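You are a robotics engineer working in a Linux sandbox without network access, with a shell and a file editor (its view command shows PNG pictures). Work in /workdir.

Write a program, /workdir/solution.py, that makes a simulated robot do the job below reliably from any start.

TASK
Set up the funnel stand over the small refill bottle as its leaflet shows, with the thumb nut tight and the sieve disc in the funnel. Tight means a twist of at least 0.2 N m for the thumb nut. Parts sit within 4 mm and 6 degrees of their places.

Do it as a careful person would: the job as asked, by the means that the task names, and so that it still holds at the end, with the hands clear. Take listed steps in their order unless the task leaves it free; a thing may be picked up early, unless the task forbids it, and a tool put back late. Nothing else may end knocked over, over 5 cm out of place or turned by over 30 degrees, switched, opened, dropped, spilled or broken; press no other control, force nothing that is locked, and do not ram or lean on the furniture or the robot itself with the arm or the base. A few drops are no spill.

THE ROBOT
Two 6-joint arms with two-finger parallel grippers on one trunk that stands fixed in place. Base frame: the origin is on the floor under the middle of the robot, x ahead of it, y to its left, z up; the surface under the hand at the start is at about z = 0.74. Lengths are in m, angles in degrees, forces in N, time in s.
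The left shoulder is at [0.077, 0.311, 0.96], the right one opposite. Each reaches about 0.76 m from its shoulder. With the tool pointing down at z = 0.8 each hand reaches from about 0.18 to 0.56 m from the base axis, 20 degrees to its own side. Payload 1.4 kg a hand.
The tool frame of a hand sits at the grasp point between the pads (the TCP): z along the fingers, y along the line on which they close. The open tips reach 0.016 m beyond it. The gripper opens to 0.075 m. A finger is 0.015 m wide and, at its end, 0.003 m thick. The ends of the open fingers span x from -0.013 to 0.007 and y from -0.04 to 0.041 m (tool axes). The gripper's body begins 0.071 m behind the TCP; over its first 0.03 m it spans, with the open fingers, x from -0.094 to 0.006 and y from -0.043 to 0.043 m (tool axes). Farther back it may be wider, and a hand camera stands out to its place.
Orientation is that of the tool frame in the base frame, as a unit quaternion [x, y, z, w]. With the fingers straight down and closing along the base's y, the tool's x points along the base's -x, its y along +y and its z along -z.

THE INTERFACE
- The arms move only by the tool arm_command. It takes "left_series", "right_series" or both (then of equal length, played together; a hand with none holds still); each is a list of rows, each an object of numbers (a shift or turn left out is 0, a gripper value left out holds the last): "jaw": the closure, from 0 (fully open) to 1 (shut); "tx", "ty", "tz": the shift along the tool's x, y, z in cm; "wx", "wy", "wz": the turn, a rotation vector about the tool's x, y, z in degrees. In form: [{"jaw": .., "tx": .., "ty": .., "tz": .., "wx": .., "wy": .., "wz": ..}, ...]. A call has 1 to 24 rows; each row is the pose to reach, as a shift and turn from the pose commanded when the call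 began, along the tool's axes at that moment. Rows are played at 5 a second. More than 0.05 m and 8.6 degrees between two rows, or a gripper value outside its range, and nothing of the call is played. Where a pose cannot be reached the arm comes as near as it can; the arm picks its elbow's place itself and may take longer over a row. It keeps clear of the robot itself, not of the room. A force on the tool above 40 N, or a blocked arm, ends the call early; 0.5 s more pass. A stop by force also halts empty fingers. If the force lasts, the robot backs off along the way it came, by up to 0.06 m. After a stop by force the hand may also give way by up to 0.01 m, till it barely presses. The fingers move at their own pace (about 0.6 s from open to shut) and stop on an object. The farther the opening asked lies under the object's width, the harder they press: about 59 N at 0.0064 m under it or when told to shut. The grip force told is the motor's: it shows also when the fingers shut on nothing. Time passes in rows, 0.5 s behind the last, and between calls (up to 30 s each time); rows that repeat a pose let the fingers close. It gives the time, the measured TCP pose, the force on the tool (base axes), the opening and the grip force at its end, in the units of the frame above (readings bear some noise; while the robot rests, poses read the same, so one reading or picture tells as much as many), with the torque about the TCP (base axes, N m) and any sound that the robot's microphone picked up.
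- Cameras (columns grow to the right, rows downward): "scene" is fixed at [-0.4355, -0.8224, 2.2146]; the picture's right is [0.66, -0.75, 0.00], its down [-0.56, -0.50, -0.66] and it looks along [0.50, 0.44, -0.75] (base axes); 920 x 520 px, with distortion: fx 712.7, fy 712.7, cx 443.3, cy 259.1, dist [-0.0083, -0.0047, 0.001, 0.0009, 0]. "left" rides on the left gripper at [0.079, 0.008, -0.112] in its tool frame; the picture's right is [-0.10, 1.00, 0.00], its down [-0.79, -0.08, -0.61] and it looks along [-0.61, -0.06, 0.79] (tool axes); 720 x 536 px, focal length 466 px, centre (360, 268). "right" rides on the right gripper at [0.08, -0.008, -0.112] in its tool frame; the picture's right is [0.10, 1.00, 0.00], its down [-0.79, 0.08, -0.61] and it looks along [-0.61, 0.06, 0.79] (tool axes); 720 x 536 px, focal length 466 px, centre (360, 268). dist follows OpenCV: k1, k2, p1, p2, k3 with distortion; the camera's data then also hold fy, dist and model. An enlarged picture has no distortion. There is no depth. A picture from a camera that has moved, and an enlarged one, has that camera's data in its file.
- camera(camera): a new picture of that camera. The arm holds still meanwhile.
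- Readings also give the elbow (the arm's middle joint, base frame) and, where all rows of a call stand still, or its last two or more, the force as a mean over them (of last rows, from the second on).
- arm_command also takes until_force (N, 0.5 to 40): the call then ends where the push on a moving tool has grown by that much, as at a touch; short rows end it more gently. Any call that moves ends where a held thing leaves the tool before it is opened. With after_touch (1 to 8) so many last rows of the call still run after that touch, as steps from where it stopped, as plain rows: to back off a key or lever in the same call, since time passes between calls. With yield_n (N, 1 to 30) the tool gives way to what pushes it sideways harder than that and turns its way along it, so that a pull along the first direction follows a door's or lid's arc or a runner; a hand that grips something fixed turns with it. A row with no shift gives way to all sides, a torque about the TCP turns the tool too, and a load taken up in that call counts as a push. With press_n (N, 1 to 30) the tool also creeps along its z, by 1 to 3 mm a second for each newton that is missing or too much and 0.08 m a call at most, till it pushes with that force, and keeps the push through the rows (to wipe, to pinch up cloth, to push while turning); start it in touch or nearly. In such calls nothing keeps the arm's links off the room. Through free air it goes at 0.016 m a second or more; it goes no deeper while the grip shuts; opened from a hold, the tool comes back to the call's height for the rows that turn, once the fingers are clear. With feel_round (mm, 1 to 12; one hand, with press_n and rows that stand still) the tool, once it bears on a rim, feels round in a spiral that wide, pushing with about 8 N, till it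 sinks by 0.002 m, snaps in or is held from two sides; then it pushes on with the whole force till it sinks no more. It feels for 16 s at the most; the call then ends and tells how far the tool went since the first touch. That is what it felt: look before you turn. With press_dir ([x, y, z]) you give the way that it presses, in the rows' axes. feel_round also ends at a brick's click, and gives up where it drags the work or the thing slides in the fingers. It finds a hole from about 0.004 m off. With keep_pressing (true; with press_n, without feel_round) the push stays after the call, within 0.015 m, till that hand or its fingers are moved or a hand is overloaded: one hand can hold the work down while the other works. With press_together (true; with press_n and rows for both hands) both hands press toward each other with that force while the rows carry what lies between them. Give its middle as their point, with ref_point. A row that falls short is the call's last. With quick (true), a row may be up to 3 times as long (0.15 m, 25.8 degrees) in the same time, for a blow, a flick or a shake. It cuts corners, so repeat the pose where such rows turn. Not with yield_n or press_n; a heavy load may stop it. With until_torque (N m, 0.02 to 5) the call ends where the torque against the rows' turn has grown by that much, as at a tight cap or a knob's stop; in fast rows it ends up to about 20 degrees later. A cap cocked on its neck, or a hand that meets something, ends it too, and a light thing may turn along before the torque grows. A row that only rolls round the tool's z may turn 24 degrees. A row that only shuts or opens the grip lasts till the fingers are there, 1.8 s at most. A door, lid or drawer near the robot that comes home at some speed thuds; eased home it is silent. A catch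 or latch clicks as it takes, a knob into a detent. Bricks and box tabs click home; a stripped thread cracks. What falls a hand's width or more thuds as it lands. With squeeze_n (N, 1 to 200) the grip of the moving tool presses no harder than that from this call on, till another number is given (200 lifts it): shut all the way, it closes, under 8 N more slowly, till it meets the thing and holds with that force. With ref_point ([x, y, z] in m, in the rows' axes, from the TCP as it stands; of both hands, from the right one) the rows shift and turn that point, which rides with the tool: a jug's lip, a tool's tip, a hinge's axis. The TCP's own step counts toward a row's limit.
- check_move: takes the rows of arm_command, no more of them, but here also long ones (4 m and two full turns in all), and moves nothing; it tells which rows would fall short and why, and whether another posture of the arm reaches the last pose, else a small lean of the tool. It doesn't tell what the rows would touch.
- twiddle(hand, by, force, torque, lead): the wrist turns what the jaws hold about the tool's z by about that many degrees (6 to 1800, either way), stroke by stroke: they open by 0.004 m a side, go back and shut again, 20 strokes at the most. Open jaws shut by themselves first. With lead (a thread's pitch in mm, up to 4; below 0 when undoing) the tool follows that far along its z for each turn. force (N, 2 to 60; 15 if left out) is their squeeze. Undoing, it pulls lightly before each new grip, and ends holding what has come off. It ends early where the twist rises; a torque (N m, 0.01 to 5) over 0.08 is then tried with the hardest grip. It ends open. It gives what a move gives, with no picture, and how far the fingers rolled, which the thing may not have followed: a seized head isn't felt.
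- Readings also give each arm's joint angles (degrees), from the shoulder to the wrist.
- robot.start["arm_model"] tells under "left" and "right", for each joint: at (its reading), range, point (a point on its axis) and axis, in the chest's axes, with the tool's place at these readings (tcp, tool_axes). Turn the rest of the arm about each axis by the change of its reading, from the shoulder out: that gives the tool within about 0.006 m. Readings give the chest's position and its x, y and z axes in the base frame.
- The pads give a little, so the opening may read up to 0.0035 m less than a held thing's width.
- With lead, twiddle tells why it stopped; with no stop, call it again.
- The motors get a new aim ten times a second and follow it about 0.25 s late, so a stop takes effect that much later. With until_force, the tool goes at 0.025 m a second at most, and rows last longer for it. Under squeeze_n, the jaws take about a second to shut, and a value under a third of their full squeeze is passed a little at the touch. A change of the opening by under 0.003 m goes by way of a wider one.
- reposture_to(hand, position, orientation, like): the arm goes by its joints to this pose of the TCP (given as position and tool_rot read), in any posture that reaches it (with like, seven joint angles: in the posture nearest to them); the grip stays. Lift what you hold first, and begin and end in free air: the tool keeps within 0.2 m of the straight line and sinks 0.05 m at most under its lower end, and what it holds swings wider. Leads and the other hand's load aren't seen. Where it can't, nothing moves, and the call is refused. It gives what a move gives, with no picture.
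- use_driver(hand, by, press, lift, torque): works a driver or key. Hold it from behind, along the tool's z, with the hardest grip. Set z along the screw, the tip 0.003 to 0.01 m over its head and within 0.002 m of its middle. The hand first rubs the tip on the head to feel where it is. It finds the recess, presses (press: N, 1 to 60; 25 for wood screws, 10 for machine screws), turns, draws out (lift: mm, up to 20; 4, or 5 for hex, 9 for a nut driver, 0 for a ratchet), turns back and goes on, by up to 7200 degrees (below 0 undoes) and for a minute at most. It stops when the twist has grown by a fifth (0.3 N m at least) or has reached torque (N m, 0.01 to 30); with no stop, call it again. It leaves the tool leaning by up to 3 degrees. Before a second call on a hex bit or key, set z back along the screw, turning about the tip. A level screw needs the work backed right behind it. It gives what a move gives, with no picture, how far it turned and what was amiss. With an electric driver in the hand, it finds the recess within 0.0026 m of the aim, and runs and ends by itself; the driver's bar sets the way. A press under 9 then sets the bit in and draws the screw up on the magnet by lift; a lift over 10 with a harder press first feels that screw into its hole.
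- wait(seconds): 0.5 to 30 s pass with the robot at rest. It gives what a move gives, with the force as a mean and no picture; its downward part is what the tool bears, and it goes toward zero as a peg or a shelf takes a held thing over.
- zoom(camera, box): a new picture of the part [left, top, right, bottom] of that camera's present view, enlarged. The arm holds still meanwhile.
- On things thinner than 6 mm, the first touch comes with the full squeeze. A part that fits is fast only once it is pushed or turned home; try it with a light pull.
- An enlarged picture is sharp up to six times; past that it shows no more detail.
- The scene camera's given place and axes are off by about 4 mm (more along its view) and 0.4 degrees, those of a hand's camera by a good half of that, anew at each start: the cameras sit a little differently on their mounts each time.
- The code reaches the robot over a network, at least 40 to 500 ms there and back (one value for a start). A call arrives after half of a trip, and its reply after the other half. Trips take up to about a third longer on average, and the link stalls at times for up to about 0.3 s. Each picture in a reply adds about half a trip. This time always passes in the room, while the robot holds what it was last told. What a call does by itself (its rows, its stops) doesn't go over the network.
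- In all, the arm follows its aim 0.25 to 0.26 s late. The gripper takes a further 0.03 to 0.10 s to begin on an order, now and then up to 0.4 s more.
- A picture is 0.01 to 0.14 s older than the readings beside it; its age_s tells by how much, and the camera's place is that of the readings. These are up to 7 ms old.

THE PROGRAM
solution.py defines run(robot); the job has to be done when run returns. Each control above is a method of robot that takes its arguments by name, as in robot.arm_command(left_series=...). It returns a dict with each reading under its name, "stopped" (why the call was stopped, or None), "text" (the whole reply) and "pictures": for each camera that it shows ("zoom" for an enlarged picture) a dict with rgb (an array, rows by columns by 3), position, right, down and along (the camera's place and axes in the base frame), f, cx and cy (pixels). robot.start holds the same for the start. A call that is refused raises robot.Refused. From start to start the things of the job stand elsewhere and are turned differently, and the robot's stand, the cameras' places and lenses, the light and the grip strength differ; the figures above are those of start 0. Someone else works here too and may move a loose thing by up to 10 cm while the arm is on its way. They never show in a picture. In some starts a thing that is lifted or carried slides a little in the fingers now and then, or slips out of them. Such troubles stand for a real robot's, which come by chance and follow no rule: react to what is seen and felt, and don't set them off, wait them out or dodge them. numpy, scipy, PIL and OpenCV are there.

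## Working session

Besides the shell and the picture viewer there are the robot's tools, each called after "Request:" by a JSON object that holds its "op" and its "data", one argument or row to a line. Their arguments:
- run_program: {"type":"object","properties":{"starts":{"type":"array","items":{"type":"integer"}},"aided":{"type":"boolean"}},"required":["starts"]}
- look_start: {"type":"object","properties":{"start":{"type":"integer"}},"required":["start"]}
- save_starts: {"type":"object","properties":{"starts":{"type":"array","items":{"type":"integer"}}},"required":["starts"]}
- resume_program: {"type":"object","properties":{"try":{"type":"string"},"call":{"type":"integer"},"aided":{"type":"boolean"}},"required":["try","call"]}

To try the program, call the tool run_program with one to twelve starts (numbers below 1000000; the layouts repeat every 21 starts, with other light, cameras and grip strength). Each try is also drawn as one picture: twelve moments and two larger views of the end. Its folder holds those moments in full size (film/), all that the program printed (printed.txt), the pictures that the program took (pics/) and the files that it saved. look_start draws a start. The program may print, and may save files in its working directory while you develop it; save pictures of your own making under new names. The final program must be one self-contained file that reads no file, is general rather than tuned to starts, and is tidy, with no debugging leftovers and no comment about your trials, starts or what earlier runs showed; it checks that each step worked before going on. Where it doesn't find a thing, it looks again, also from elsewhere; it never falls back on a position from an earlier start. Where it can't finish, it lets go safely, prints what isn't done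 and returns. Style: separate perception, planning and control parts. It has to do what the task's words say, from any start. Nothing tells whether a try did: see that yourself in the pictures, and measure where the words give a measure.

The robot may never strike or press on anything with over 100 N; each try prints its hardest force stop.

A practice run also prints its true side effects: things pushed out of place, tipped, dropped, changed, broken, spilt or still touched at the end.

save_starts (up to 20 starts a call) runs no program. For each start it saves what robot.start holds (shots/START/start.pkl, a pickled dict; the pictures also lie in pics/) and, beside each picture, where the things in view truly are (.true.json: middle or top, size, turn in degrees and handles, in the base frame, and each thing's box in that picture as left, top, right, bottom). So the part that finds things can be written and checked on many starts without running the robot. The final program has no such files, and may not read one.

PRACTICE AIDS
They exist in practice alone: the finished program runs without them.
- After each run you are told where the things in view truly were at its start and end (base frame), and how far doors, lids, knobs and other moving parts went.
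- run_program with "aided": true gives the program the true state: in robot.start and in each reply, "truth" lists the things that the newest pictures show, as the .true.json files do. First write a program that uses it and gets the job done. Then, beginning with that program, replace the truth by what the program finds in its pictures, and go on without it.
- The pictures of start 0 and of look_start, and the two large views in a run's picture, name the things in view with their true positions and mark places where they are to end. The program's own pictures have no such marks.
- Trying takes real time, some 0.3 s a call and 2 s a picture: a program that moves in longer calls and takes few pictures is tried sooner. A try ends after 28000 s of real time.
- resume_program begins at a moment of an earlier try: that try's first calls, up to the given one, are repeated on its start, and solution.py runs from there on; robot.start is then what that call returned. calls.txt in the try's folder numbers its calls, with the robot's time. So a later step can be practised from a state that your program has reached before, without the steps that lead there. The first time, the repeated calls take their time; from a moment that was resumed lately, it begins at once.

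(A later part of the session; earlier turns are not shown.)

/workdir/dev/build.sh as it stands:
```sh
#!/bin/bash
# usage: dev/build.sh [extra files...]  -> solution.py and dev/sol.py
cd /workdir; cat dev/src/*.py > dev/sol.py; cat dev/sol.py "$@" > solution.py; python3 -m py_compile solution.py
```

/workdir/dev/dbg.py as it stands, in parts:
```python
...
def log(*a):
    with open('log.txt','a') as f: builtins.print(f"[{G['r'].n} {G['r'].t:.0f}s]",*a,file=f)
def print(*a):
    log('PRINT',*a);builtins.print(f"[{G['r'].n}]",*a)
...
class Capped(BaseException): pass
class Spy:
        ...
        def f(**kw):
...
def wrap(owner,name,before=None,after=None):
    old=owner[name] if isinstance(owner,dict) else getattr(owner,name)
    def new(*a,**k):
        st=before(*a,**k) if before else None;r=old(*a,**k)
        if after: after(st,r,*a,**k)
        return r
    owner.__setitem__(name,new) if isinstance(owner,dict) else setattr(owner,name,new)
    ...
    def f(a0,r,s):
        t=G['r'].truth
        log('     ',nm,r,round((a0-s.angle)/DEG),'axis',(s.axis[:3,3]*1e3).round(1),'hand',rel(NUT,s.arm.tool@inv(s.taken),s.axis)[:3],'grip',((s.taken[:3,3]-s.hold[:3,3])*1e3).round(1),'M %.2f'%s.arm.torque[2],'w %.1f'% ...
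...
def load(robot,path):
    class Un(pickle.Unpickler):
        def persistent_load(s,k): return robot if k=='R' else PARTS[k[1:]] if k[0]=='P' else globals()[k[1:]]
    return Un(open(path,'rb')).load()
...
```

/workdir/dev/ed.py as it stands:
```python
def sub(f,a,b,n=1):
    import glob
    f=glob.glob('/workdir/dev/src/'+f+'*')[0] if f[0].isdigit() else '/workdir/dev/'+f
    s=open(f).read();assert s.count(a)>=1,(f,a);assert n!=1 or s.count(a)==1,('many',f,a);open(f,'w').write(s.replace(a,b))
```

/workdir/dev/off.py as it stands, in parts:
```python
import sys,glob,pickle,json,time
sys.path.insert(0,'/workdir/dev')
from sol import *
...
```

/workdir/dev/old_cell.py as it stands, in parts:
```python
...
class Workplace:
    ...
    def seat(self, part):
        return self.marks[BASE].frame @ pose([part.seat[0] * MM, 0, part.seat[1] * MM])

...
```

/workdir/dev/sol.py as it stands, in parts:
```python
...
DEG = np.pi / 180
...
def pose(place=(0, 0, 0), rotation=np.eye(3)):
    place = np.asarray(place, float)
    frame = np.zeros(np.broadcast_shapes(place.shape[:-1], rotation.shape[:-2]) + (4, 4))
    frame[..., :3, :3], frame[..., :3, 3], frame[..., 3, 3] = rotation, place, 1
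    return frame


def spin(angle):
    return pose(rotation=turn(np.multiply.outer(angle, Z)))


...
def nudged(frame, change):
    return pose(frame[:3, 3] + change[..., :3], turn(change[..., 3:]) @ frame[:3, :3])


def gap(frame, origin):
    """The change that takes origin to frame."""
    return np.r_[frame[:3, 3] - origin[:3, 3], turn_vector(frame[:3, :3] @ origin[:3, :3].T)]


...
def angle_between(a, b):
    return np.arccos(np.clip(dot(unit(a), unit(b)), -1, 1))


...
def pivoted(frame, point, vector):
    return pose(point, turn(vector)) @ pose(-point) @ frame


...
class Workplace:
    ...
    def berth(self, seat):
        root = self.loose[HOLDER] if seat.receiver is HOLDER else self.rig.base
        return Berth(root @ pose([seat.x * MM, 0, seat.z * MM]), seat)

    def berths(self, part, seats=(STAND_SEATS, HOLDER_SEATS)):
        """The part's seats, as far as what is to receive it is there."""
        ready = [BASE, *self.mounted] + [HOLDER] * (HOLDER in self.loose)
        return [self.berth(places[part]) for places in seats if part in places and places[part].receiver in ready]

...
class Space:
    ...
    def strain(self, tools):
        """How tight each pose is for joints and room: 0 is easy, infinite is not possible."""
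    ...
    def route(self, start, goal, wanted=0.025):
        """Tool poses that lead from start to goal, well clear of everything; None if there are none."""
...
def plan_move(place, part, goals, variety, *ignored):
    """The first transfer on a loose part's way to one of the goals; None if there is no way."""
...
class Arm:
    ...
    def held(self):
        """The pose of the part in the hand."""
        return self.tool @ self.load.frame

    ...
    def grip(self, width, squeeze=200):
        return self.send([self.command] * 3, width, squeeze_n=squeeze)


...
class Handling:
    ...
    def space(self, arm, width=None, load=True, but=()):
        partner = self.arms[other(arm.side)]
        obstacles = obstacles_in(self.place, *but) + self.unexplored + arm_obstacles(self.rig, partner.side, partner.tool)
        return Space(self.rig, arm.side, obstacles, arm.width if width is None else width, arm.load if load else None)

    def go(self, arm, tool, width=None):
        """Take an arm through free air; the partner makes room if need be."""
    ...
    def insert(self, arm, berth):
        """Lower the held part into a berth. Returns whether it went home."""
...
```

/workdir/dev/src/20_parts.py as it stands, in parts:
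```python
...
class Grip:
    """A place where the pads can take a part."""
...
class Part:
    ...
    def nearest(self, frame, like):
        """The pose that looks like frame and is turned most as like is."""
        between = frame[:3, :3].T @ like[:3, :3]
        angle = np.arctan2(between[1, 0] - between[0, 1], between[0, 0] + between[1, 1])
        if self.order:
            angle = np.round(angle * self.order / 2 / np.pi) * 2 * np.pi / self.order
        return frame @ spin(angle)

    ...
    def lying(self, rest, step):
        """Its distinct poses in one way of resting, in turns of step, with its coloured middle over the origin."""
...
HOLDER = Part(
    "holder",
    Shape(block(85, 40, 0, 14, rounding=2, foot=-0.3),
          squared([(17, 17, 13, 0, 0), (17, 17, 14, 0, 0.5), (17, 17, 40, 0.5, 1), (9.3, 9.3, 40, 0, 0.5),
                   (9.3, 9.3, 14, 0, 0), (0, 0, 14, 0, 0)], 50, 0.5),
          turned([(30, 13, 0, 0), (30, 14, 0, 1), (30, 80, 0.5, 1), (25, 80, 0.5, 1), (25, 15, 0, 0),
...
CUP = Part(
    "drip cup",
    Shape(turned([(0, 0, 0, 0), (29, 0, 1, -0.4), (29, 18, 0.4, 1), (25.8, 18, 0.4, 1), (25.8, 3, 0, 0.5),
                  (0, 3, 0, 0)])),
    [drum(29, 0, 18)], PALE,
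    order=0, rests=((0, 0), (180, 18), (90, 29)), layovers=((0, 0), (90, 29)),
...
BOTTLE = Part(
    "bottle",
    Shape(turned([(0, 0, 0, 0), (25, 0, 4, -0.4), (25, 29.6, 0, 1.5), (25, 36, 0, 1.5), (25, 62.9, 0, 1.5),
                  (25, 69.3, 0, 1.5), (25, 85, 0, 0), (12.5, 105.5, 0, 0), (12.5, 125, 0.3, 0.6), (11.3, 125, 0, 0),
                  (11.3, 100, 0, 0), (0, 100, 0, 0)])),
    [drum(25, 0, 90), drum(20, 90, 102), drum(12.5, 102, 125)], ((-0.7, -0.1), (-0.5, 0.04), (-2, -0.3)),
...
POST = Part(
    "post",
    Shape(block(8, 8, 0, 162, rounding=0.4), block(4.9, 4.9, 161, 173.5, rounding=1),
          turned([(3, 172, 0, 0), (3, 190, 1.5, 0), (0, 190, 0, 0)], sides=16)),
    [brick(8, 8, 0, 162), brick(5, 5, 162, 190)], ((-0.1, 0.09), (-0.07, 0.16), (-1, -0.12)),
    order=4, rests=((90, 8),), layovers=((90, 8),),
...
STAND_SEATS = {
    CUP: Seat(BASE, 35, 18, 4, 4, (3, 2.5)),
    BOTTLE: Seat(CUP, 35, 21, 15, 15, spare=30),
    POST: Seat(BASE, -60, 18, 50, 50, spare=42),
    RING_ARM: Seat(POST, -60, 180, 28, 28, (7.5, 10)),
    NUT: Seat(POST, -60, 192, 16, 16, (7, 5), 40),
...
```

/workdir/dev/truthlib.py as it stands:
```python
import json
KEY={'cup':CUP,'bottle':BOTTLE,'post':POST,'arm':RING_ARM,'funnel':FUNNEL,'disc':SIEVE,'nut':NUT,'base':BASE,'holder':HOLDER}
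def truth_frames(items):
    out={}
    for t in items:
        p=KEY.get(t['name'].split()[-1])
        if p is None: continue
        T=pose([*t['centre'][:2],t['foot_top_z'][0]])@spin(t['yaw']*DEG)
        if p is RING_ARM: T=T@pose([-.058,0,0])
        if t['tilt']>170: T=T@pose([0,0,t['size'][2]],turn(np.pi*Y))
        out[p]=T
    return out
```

```bash
cd /workdir && python3 - <<'E'
import sys;sys.path.insert(0,'dev')
from ed import sub
sub('55','''< space.strain(frame @ inv(load.frame)) + 0.5)''','''< space.strain(frame @ inv(load.frame)) + 0.15)''')
E
for f in runs/02[7-9]*/log.txt runs/03*/log.txt; do grep -H -B3 "no longer" $f | sed 's/  */ /g; s/runs.//; s/.log.txt//' | cut -c1-190; done; grep -h "left the tool" runs/0[23]*/raw.txt | cut -c1-420 | head
```

```text
029_start0-[3547 4735s] MOVED post [0.523, -0.039, 0.854] -> [0.52, -0.041, 0.853] tilt 0 yaw -91.0 -90.0
029_start0-[3547 4735s] MOVED arm [0.524, -0.096, 0.928] -> [0.52, -0.099, 0.926] tilt 0 yaw -91.0 -91.0
029_start0-[3547 4735s] TEXT ['stopped in row 6 (right hand): the held thing left the tool; the commanded pose is now the measured one']
029_start0:[3547 4735s] PRINT Setback: the thumb nut is no longer in the fingers.
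029_start5-[7185 8534s] carry 17 [ 1.8 -4.8 0.7 -1. -0. -0. ] M -0.26 w 25.4 stopped in row 2 (right hand): the torque grew by the amount asked; the commanded pose is now the measured one
029_start5-[7186 8535s] carry 1 [ 3.6 -4. 8.8 -0.9 -1.2 0. ] M -0.29 w 25.4 
029_start5-[7188 8537s] carry 1 [-9.8 2.6 15.1 0.8 0.9 -0. ] M -0.11 w 37.9 
029_start5:[7192 8541s] PRINT Setback: the thumb nut is no longer in the fingers.
030_start0-[174 453s] examine ring arm 0.80/0.60 0.80/0.60 ('at', [315.0, -26.0, 740.0], 'tilt', 0, 'd', [-4.0, -0.0, -0.0, 0.2, 0.0, 0.0]) T:[0.275, -0.021, 0.746] y179.0 t0 d33
030_start0-[176 455s] examine ring arm 0.75/0.65 0.75/0.66 ('at', [315.0, -25.0, 741.0], 'tilt', 0, 'd', [-0.3, 0.0, 0.3, 0.1, 0.0, -0.0]) T:[0.275, -0.021, 0.746] y179.0 t0 d34
030_start0-[179 460s] grip w 14.8 miss [ 0.5 0.2 -0.3] shift [-0.6 -1.5 -1.3 0. 0.1 -0. ]
030_start0:[180 461s] PRINT Setback: the ring arm is no longer in the fingers.
--
030_start0-[227 574s] grip w 14.6 miss [-0.3 0. 0.5] shift [-0.3 0.3 0.1 -0. -0. -0. ]
030_start0-[229 576s] load ['0.59/0.72', '0.41/0.84', '0.31/0.62', '0.23/1.00', '0.27/0.49', '0.21/1.00', '0.16/0.52'] [ 0. -0.7 -0. 0. -0.4 0. ] w 14.6 d42
030_start0-[230 580s] TEXT ['stopped in row 11 (right hand): the held thing left the tool; the commanded pose is now the measured one']
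030_start0:[230 580s] PRINT Setback: the ring arm is no longer in the fingers.
030_start12-[160 370s] grip w 66.3 miss [-0.3 -1. 0. ] shift [-1. -0.3 0.7 -0.4 0.2 -0.1]
030_start12-[162 371s] load ['0.66/0.79', '0.40/0.78', '0.30/0.80', '0.36/0.87', '0.19/0.85', '0.34/0.79', '0.22/0.89'] [-1.9 -0.6 3. -0.1 -0.7 0.5] w 66.3 d33
030_start12-[163 374s] TEXT ['stopped in row 8 (right hand): the held thing left the tool; the commanded pose is now the measured one']
030_start12:[163 374s] PRINT Setback: the ring arm is no longer in the fingers.
--
030_start12-[176 416s] examine ring arm 0.70/0.94 0.70/0.94 ('at', [269.0, 74.0, 740.0], 'tilt', 1, 'd', [-0.2, 0.7, -0.0, 0.2, 0.1, -0.2]) T:[0.304, 0.124, 0.746] y57.0 t0 d35
030_start12-[179 420s] grip w 66.7 miss [0.7 0.7 0.5] shift [ 1. 0.9 0.4 0.2 -0.1 -0.2]
030_start12-[180 422s] TEXT ['stopped in row 3 (right hand): the held thing left the tool; the commanded pose is now the measured one']
030_start12:[180 422s] PRINT Setback: the ring arm is no longer in the fingers.
031_start11-[202 420s] grip w 25.8 miss [-0.1 0.6 0.4] shift [-0.5 0. -0. -0. 0.2 0.1]
031_start11-[204 421s] load ['0.27/0.99', '0.25/1.00', '0.27/1.00', '0.31/0.90', '0.22/0.95', '0.39/1.00', '0.25/1.00'] [0. 0. 0. 0. 0. 0.] w 26.7 d43
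031_start11-[205 422s] TEXT ['stopped in row 1 (right hand): the held thing left the tool; the commanded pose is now the measured one']
031_start11:[205 422s] PRINT Setback: the thumb nut is no longer in the fingers.
031_start6-[250 554s] load ['0.68/0.58', '0.46/0.65', '0.51/0.56', '0.22/0.73', '0.34/0.53', '0.16/0.84', '0.30/0.50'] [ 0.3 -0.5 0.2 -0.2 -0.1 0.1] w 14.7 d63
031_start6-[251 558s] MOVED holder [0.558, 0.11, 0.798] -> [0.551, 0.114, 0.78] tilt 0 yaw -18.0 -19.0
031_start6-[251 558s] TEXT ['heard: thud', 'stopped in row 12 (left hand): the held thing left the tool; the commanded pose is now the measured one']
031_start6:[251 558s] PRINT Setback: the ring arm is no longer in the fingers.
032_start1-[234 669s] grip w 25.7 miss [-0.9 0.1 -0.3] shift [-1.3 0.5 -0.5 -0.2 0.5 -0. ]
032_start1-[236 671s] load ['0.96/0.76'] [ 1.5 0. 0.4 -0. -0.4 0. ] w 25.7 d45
032_start1-[237 676s] TEXT ['heard: thud', 'stopped in row 15 (left hand): the held thing left the tool; the commanded pose is now the measured one']
032_start1:[237 676s] PRINT Setback: the thumb nut is no longer in the fingers.
032_start6-[507 1067s] TEXT ['stops so far: 2, the hardest at 40 N']
032_start6-[508 1069s] TEXT ['stops so far: 2, the hardest at 40 N']
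032_start6-[509 1071s] TEXT ['stops so far: 2, the hardest at 40 N']
032_start6:[509 1071s] PRINT Setback: the thumb nut is no longer in the fingers.
205 right 24 {'tx': 5.03, 'ty': 8.62, 'tz': -28.44, 'wx': -41.57, 'wy': 0.32, 'wz': -75.85} {} [0.3278, -0.2597, 0.7883] [17.7, 20.2, 0.0, 129.0, 36.4, 119.3, 93.5] [-0.9, -0.1, 1.4] [-0.03, -0.02, 0.0] ["right joints allow a turn about the tool's z of: [20.0, -220.0]", 'stopped in row 1 (right hand): the held thing left the tool; the commanded pose is now the measured one']
251 left 24 {'tx': -26.8, 'ty': -1.47, 'tz': -2.43, 'wx': -13.45, 'wy': -0.76, 'wz': -35.35} {} [0.4714, 0.1926, 0.8893] [12.8, 30.6, 0.0, 85.4, 55.1, 71.3, -71.9] [1.7, 0.0, 0.2] [-0.01, 0.01, 0.05] ["left joints allow a turn about the tool's z of: [40.0, -200.0]", 'heard: thud', 'stopped in row 12 (left hand): the held thing left the tool; the commanded pose is now the measured one']
237 left 24 {'tx': 0.11, 'ty': -13.46, 'tz': -22.08, 'wx': 5.81, 'wy': -0.58, 'wz': 13.59} {} [0.5144, 0.1896, 1.0388] [14.0, 41.4, 0.0, 34.0, 82.2, 90.3, -2.4] [11.9, -2.7, 6.2] [0.05, 0.1, 0.04] ["left joints allow a turn about the tool's z of: [120.0, -120.0]", 'heard: thud', 'stopped in row 15 (left hand): the held thing left the tool; the commanded pose is now the measured one']
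506 left 2 {'tx': 0.01, 'ty': 0.1, 'tz': 0.01, 'wx': 3.41, 'wy': 0.05, 'wz': 3.58} {} [0.559, 0.012, 0.9819] [27.8, 35.6, 0.0, 68.5, 27.6, 79.5, -11.1] [0.0, -0.4, 0.2] [0.03, 0.05, 0.0] ["left joints allow a turn about the tool's z of: [100.0, -130.0]", 'stops so far: 2, the hardest at 40 N', 'stopped in row 2 (left hand): the held thing left the tool; the commanded pose is now the measured one']
```

```bash
cd /workdir && python3 - <<'E'
import sys;sys.path.insert(0,'dev')
from ed import sub
sub('20','''    order=0, rests=((0, 0), (126, 22.5)), grips=(Grip((0, 0, 24), 12, 36),), squeeze=40)''','''    order=0, rests=((0, 0), (126, 22.5)), layovers=((0, 0), (50, 21)),
    grips=(Grip((0, 0, 24), 12, 36), Grip((0, 0, 2), 50, 75, 7, cost=1)), squeeze=40)''')
E
dev/build.sh dev/dbg.py; cat > tmp/r1.py <<'E'
import sys;sys.path.insert(0,'/workdir/dev')
from off import *
run=sys.argv[1];names=sys.argv[2].split(',')
jobs=sorted(glob.glob(f'runs/{run}/job*'),key=lambda f:int(f.split('job')[1][:-4]))
for part in STAND_SEATS:
    if part.name.split()[-1] not in names: continue
    for j in jobs[1:]:
        h,v=load(j[5:]);pl=h.place
        if [p for p in STAND_SEATS if p not in pl.mounted][0] is part: break
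    for rest in part.rests[(part is not POST):]:
        out=[]
        for spot,yaw in (((.33,-.3),0),((.33,-.3),90),((.33,-.3),180),((.38,.0),45),((.6,-.3),0),((.6,-.3),180),((.6,-.3),270)):
            pl.loose[part]=pose([*spot,0])@spin(yaw*DEG)@part.lying(rest,30*DEG)[0];t0=time.time()
            t=plan_move(pl,part,pl.berths(part,[STAND_SEATS]),0)
            out.append(('NONE' if t is None else f"{t.side[0]}{part.grips.index(t.grip)} c{t.cost:.1f} >{t.berth.seat.receiver.name if t.berth.seat.receiver else round(angle_between(t.berth.frame[:3,2],Z)/DEG)}")+f' {time.time()-t0:.0f}s')
        print(part.name,rest,' | '.join(out),flush=True)
E
(timeout 570 python3 tmp/r1.py 032_start0 cup,bottle,post,disc > tmp/r1a.txt &  timeout 570 python3 tmp/r1.py 032_start0 nut,funnel > tmp/r1b.txt; wait); cat tmp/r1a.txt tmp/r1b.txt
```

```text
drip cup (180, 18) l1 c6.2 >90 19s | l1 c6.2 >90 15s | l1 c6.2 >90 15s | l1 c6.2 >90 13s | r1 c7.7 >90 12s | r1 c7.7 >90 11s | r1 c7.7 >90 11s
drip cup (90, 29) r0 c2.8 >90 13s | r0 c1.6 >base 0s | r0 c2.8 >90 13s | r0 c2.8 >90 11s | r0 c3.4 >90 10s | r0 c3.4 >90 9s | r0 c3.2 >base 10s
bottle (90, 25) r0 c1.5 >drip cup 0s | r0 c1.5 >drip cup 0s | r0 c3.5 >drip cup 1s | l1 c3.1 >drip cup 2s | NONE 1s | r0 c1.6 >drip cup 0s | r0 c2.0 >drip cup 2s
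post (90, 8) r2 c2.5 >base 1s | r2 c2.5 >base 1s | r2 c4.8 >90 1s | l2 c2.5 >base 1s | r2 c4.7 >90 1s | r2 c4.7 >90 1s | NONE 1s
sieve disc (126, 22.5) r0 c2.8 >50 14s | r0 c2.8 >50 16s | NONE 17s | l0 c2.8 >50 17s | NONE 16s | r1 c3.8 >50 16s | r1 c4.1 >50 15s
thumb nut (180, 14) l1 c7.8 >90 19s | l1 c7.8 >90 17s | l1 c7.8 >90 17s | l1 c7.8 >90 14s | r1 c7.9 >90 13s | r1 c7.9 >90 13s | r1 c7.9 >90 14s
thumb nut (90, 13.3) r0 c1.5 >post 0s | r0 c1.5 >post 0s | r0 c2.7 >90 15s | l0 c1.5 >post 0s | r0 c2.7 >90 11s | r0 c2.7 >90 10s | r0 c2.5 >post 10s
funnel (180, 79) r1 c5.1 >103 30s | r1 c5.1 >103 37s | r1 c5.1 >103 35s | l1 c5.1 >103 31s | r1 c5.3 >103 30s | r1 c5.3 >103 34s | r1 c5.3 >103 36s
funnel (69, 4.6) r0 c0.9 >ring arm 0s | r0 c0.9 >ring arm 0s | r0 c2.2 >69 32s | l0 c0.9 >ring arm 0s | r0 c2.1 >69 29s | r0 c1.5 >ring arm 0s | r0 c1.3 >ring arm 0s
```

```bash
cd /workdir && python3 - <<'E'
import sys;sys.path.insert(0,'dev')
from ed import sub
sub('20','''layovers=((0, 0), (50, 21)),''','''layovers=((0, 0), (60, 22.5), (126, 22.5)),''')
sub('20','''    order=0, rests=((0, 0), (90, 25)),
''','''    order=0, rests=((0, 0), (90, 25)), layovers=((0, 0), (90, 25)),
''')
E
cat > dev/faults.py <<'E'


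# ---------------------------------------------------------------- development only: forced drops
START=int(os.getcwd().split('start')[-1]) if 'start' in os.getcwd() else 0
FRNG=np.random.default_rng(START);DROPS=list(DROP_PARTS)
def b_put(h,arm,berths):
    part=arm.load.part
    if part in DROPS and berths[0].seat.receiver not in(None,HOLDER):
        DROPS.remove(part);a,b=arm.held,berths[0].frame
        for _ in range(300):
            T=nudged(a,gap(part.nearest(b,a),a)*FRNG.uniform(.2,.8));T[2,3]=FRNG.uniform(*DROP_HEIGHT)
            T=pivoted(T,T[:3,3],FRNG.normal(size=3)*DROP_TILT*DEG)@inv(arm.load.frame)
            if h.space(arm).strain(T)<1 and h.space(arm).route(arm.tool,T,.015) is not None: break
        h.go(arm,T);log('FAULT drop',part.name,(arm.held[:3,3]*1e3).round(),round(angle_between(arm.held[:3,2],Z)/DEG))
        arm.robot.arm_command(**{arm.side+'_series':[{'jaw':0}]*4});arm.grip(0)
wrap(Handling,'put',b_put)
def b_stop(job):
    if STOP_AFTER in job.place.mounted: print('STOP');raise Capped()
wrap(Job,'move',b_stop)
E
cat > tmp/fa.py <<'E'

DROP_PARTS,DROP_HEIGHT,DROP_TILT,STOP_AFTER=(CUP,BOTTLE,POST),(.8,.92),15,POST
E
dev/build.sh dev/dbg.py tmp/fa.py dev/faults.py; timeout 300 python3 tmp/r1.py 032_start0 bottle,disc
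```

```text
bottle (90, 25) r0 c1.5 >drip cup 0s | r0 c1.5 >drip cup 0s | r0 c2.8 >90 6s | l1 c3.1 >drip cup 8s | r0 c2.7 >90 7s | r0 c1.6 >drip cup 0s | r0 c2.0 >drip cup 10s
sieve disc (126, 22.5) r0 c2.7 >60 24s | r0 c2.7 >60 22s | r1 c4.2 >60 21s | l0 c2.8 >60 23s | r0 c4.2 >126 24s | r1 c3.7 >60 23s | r1 c4.0 >60 23s
```

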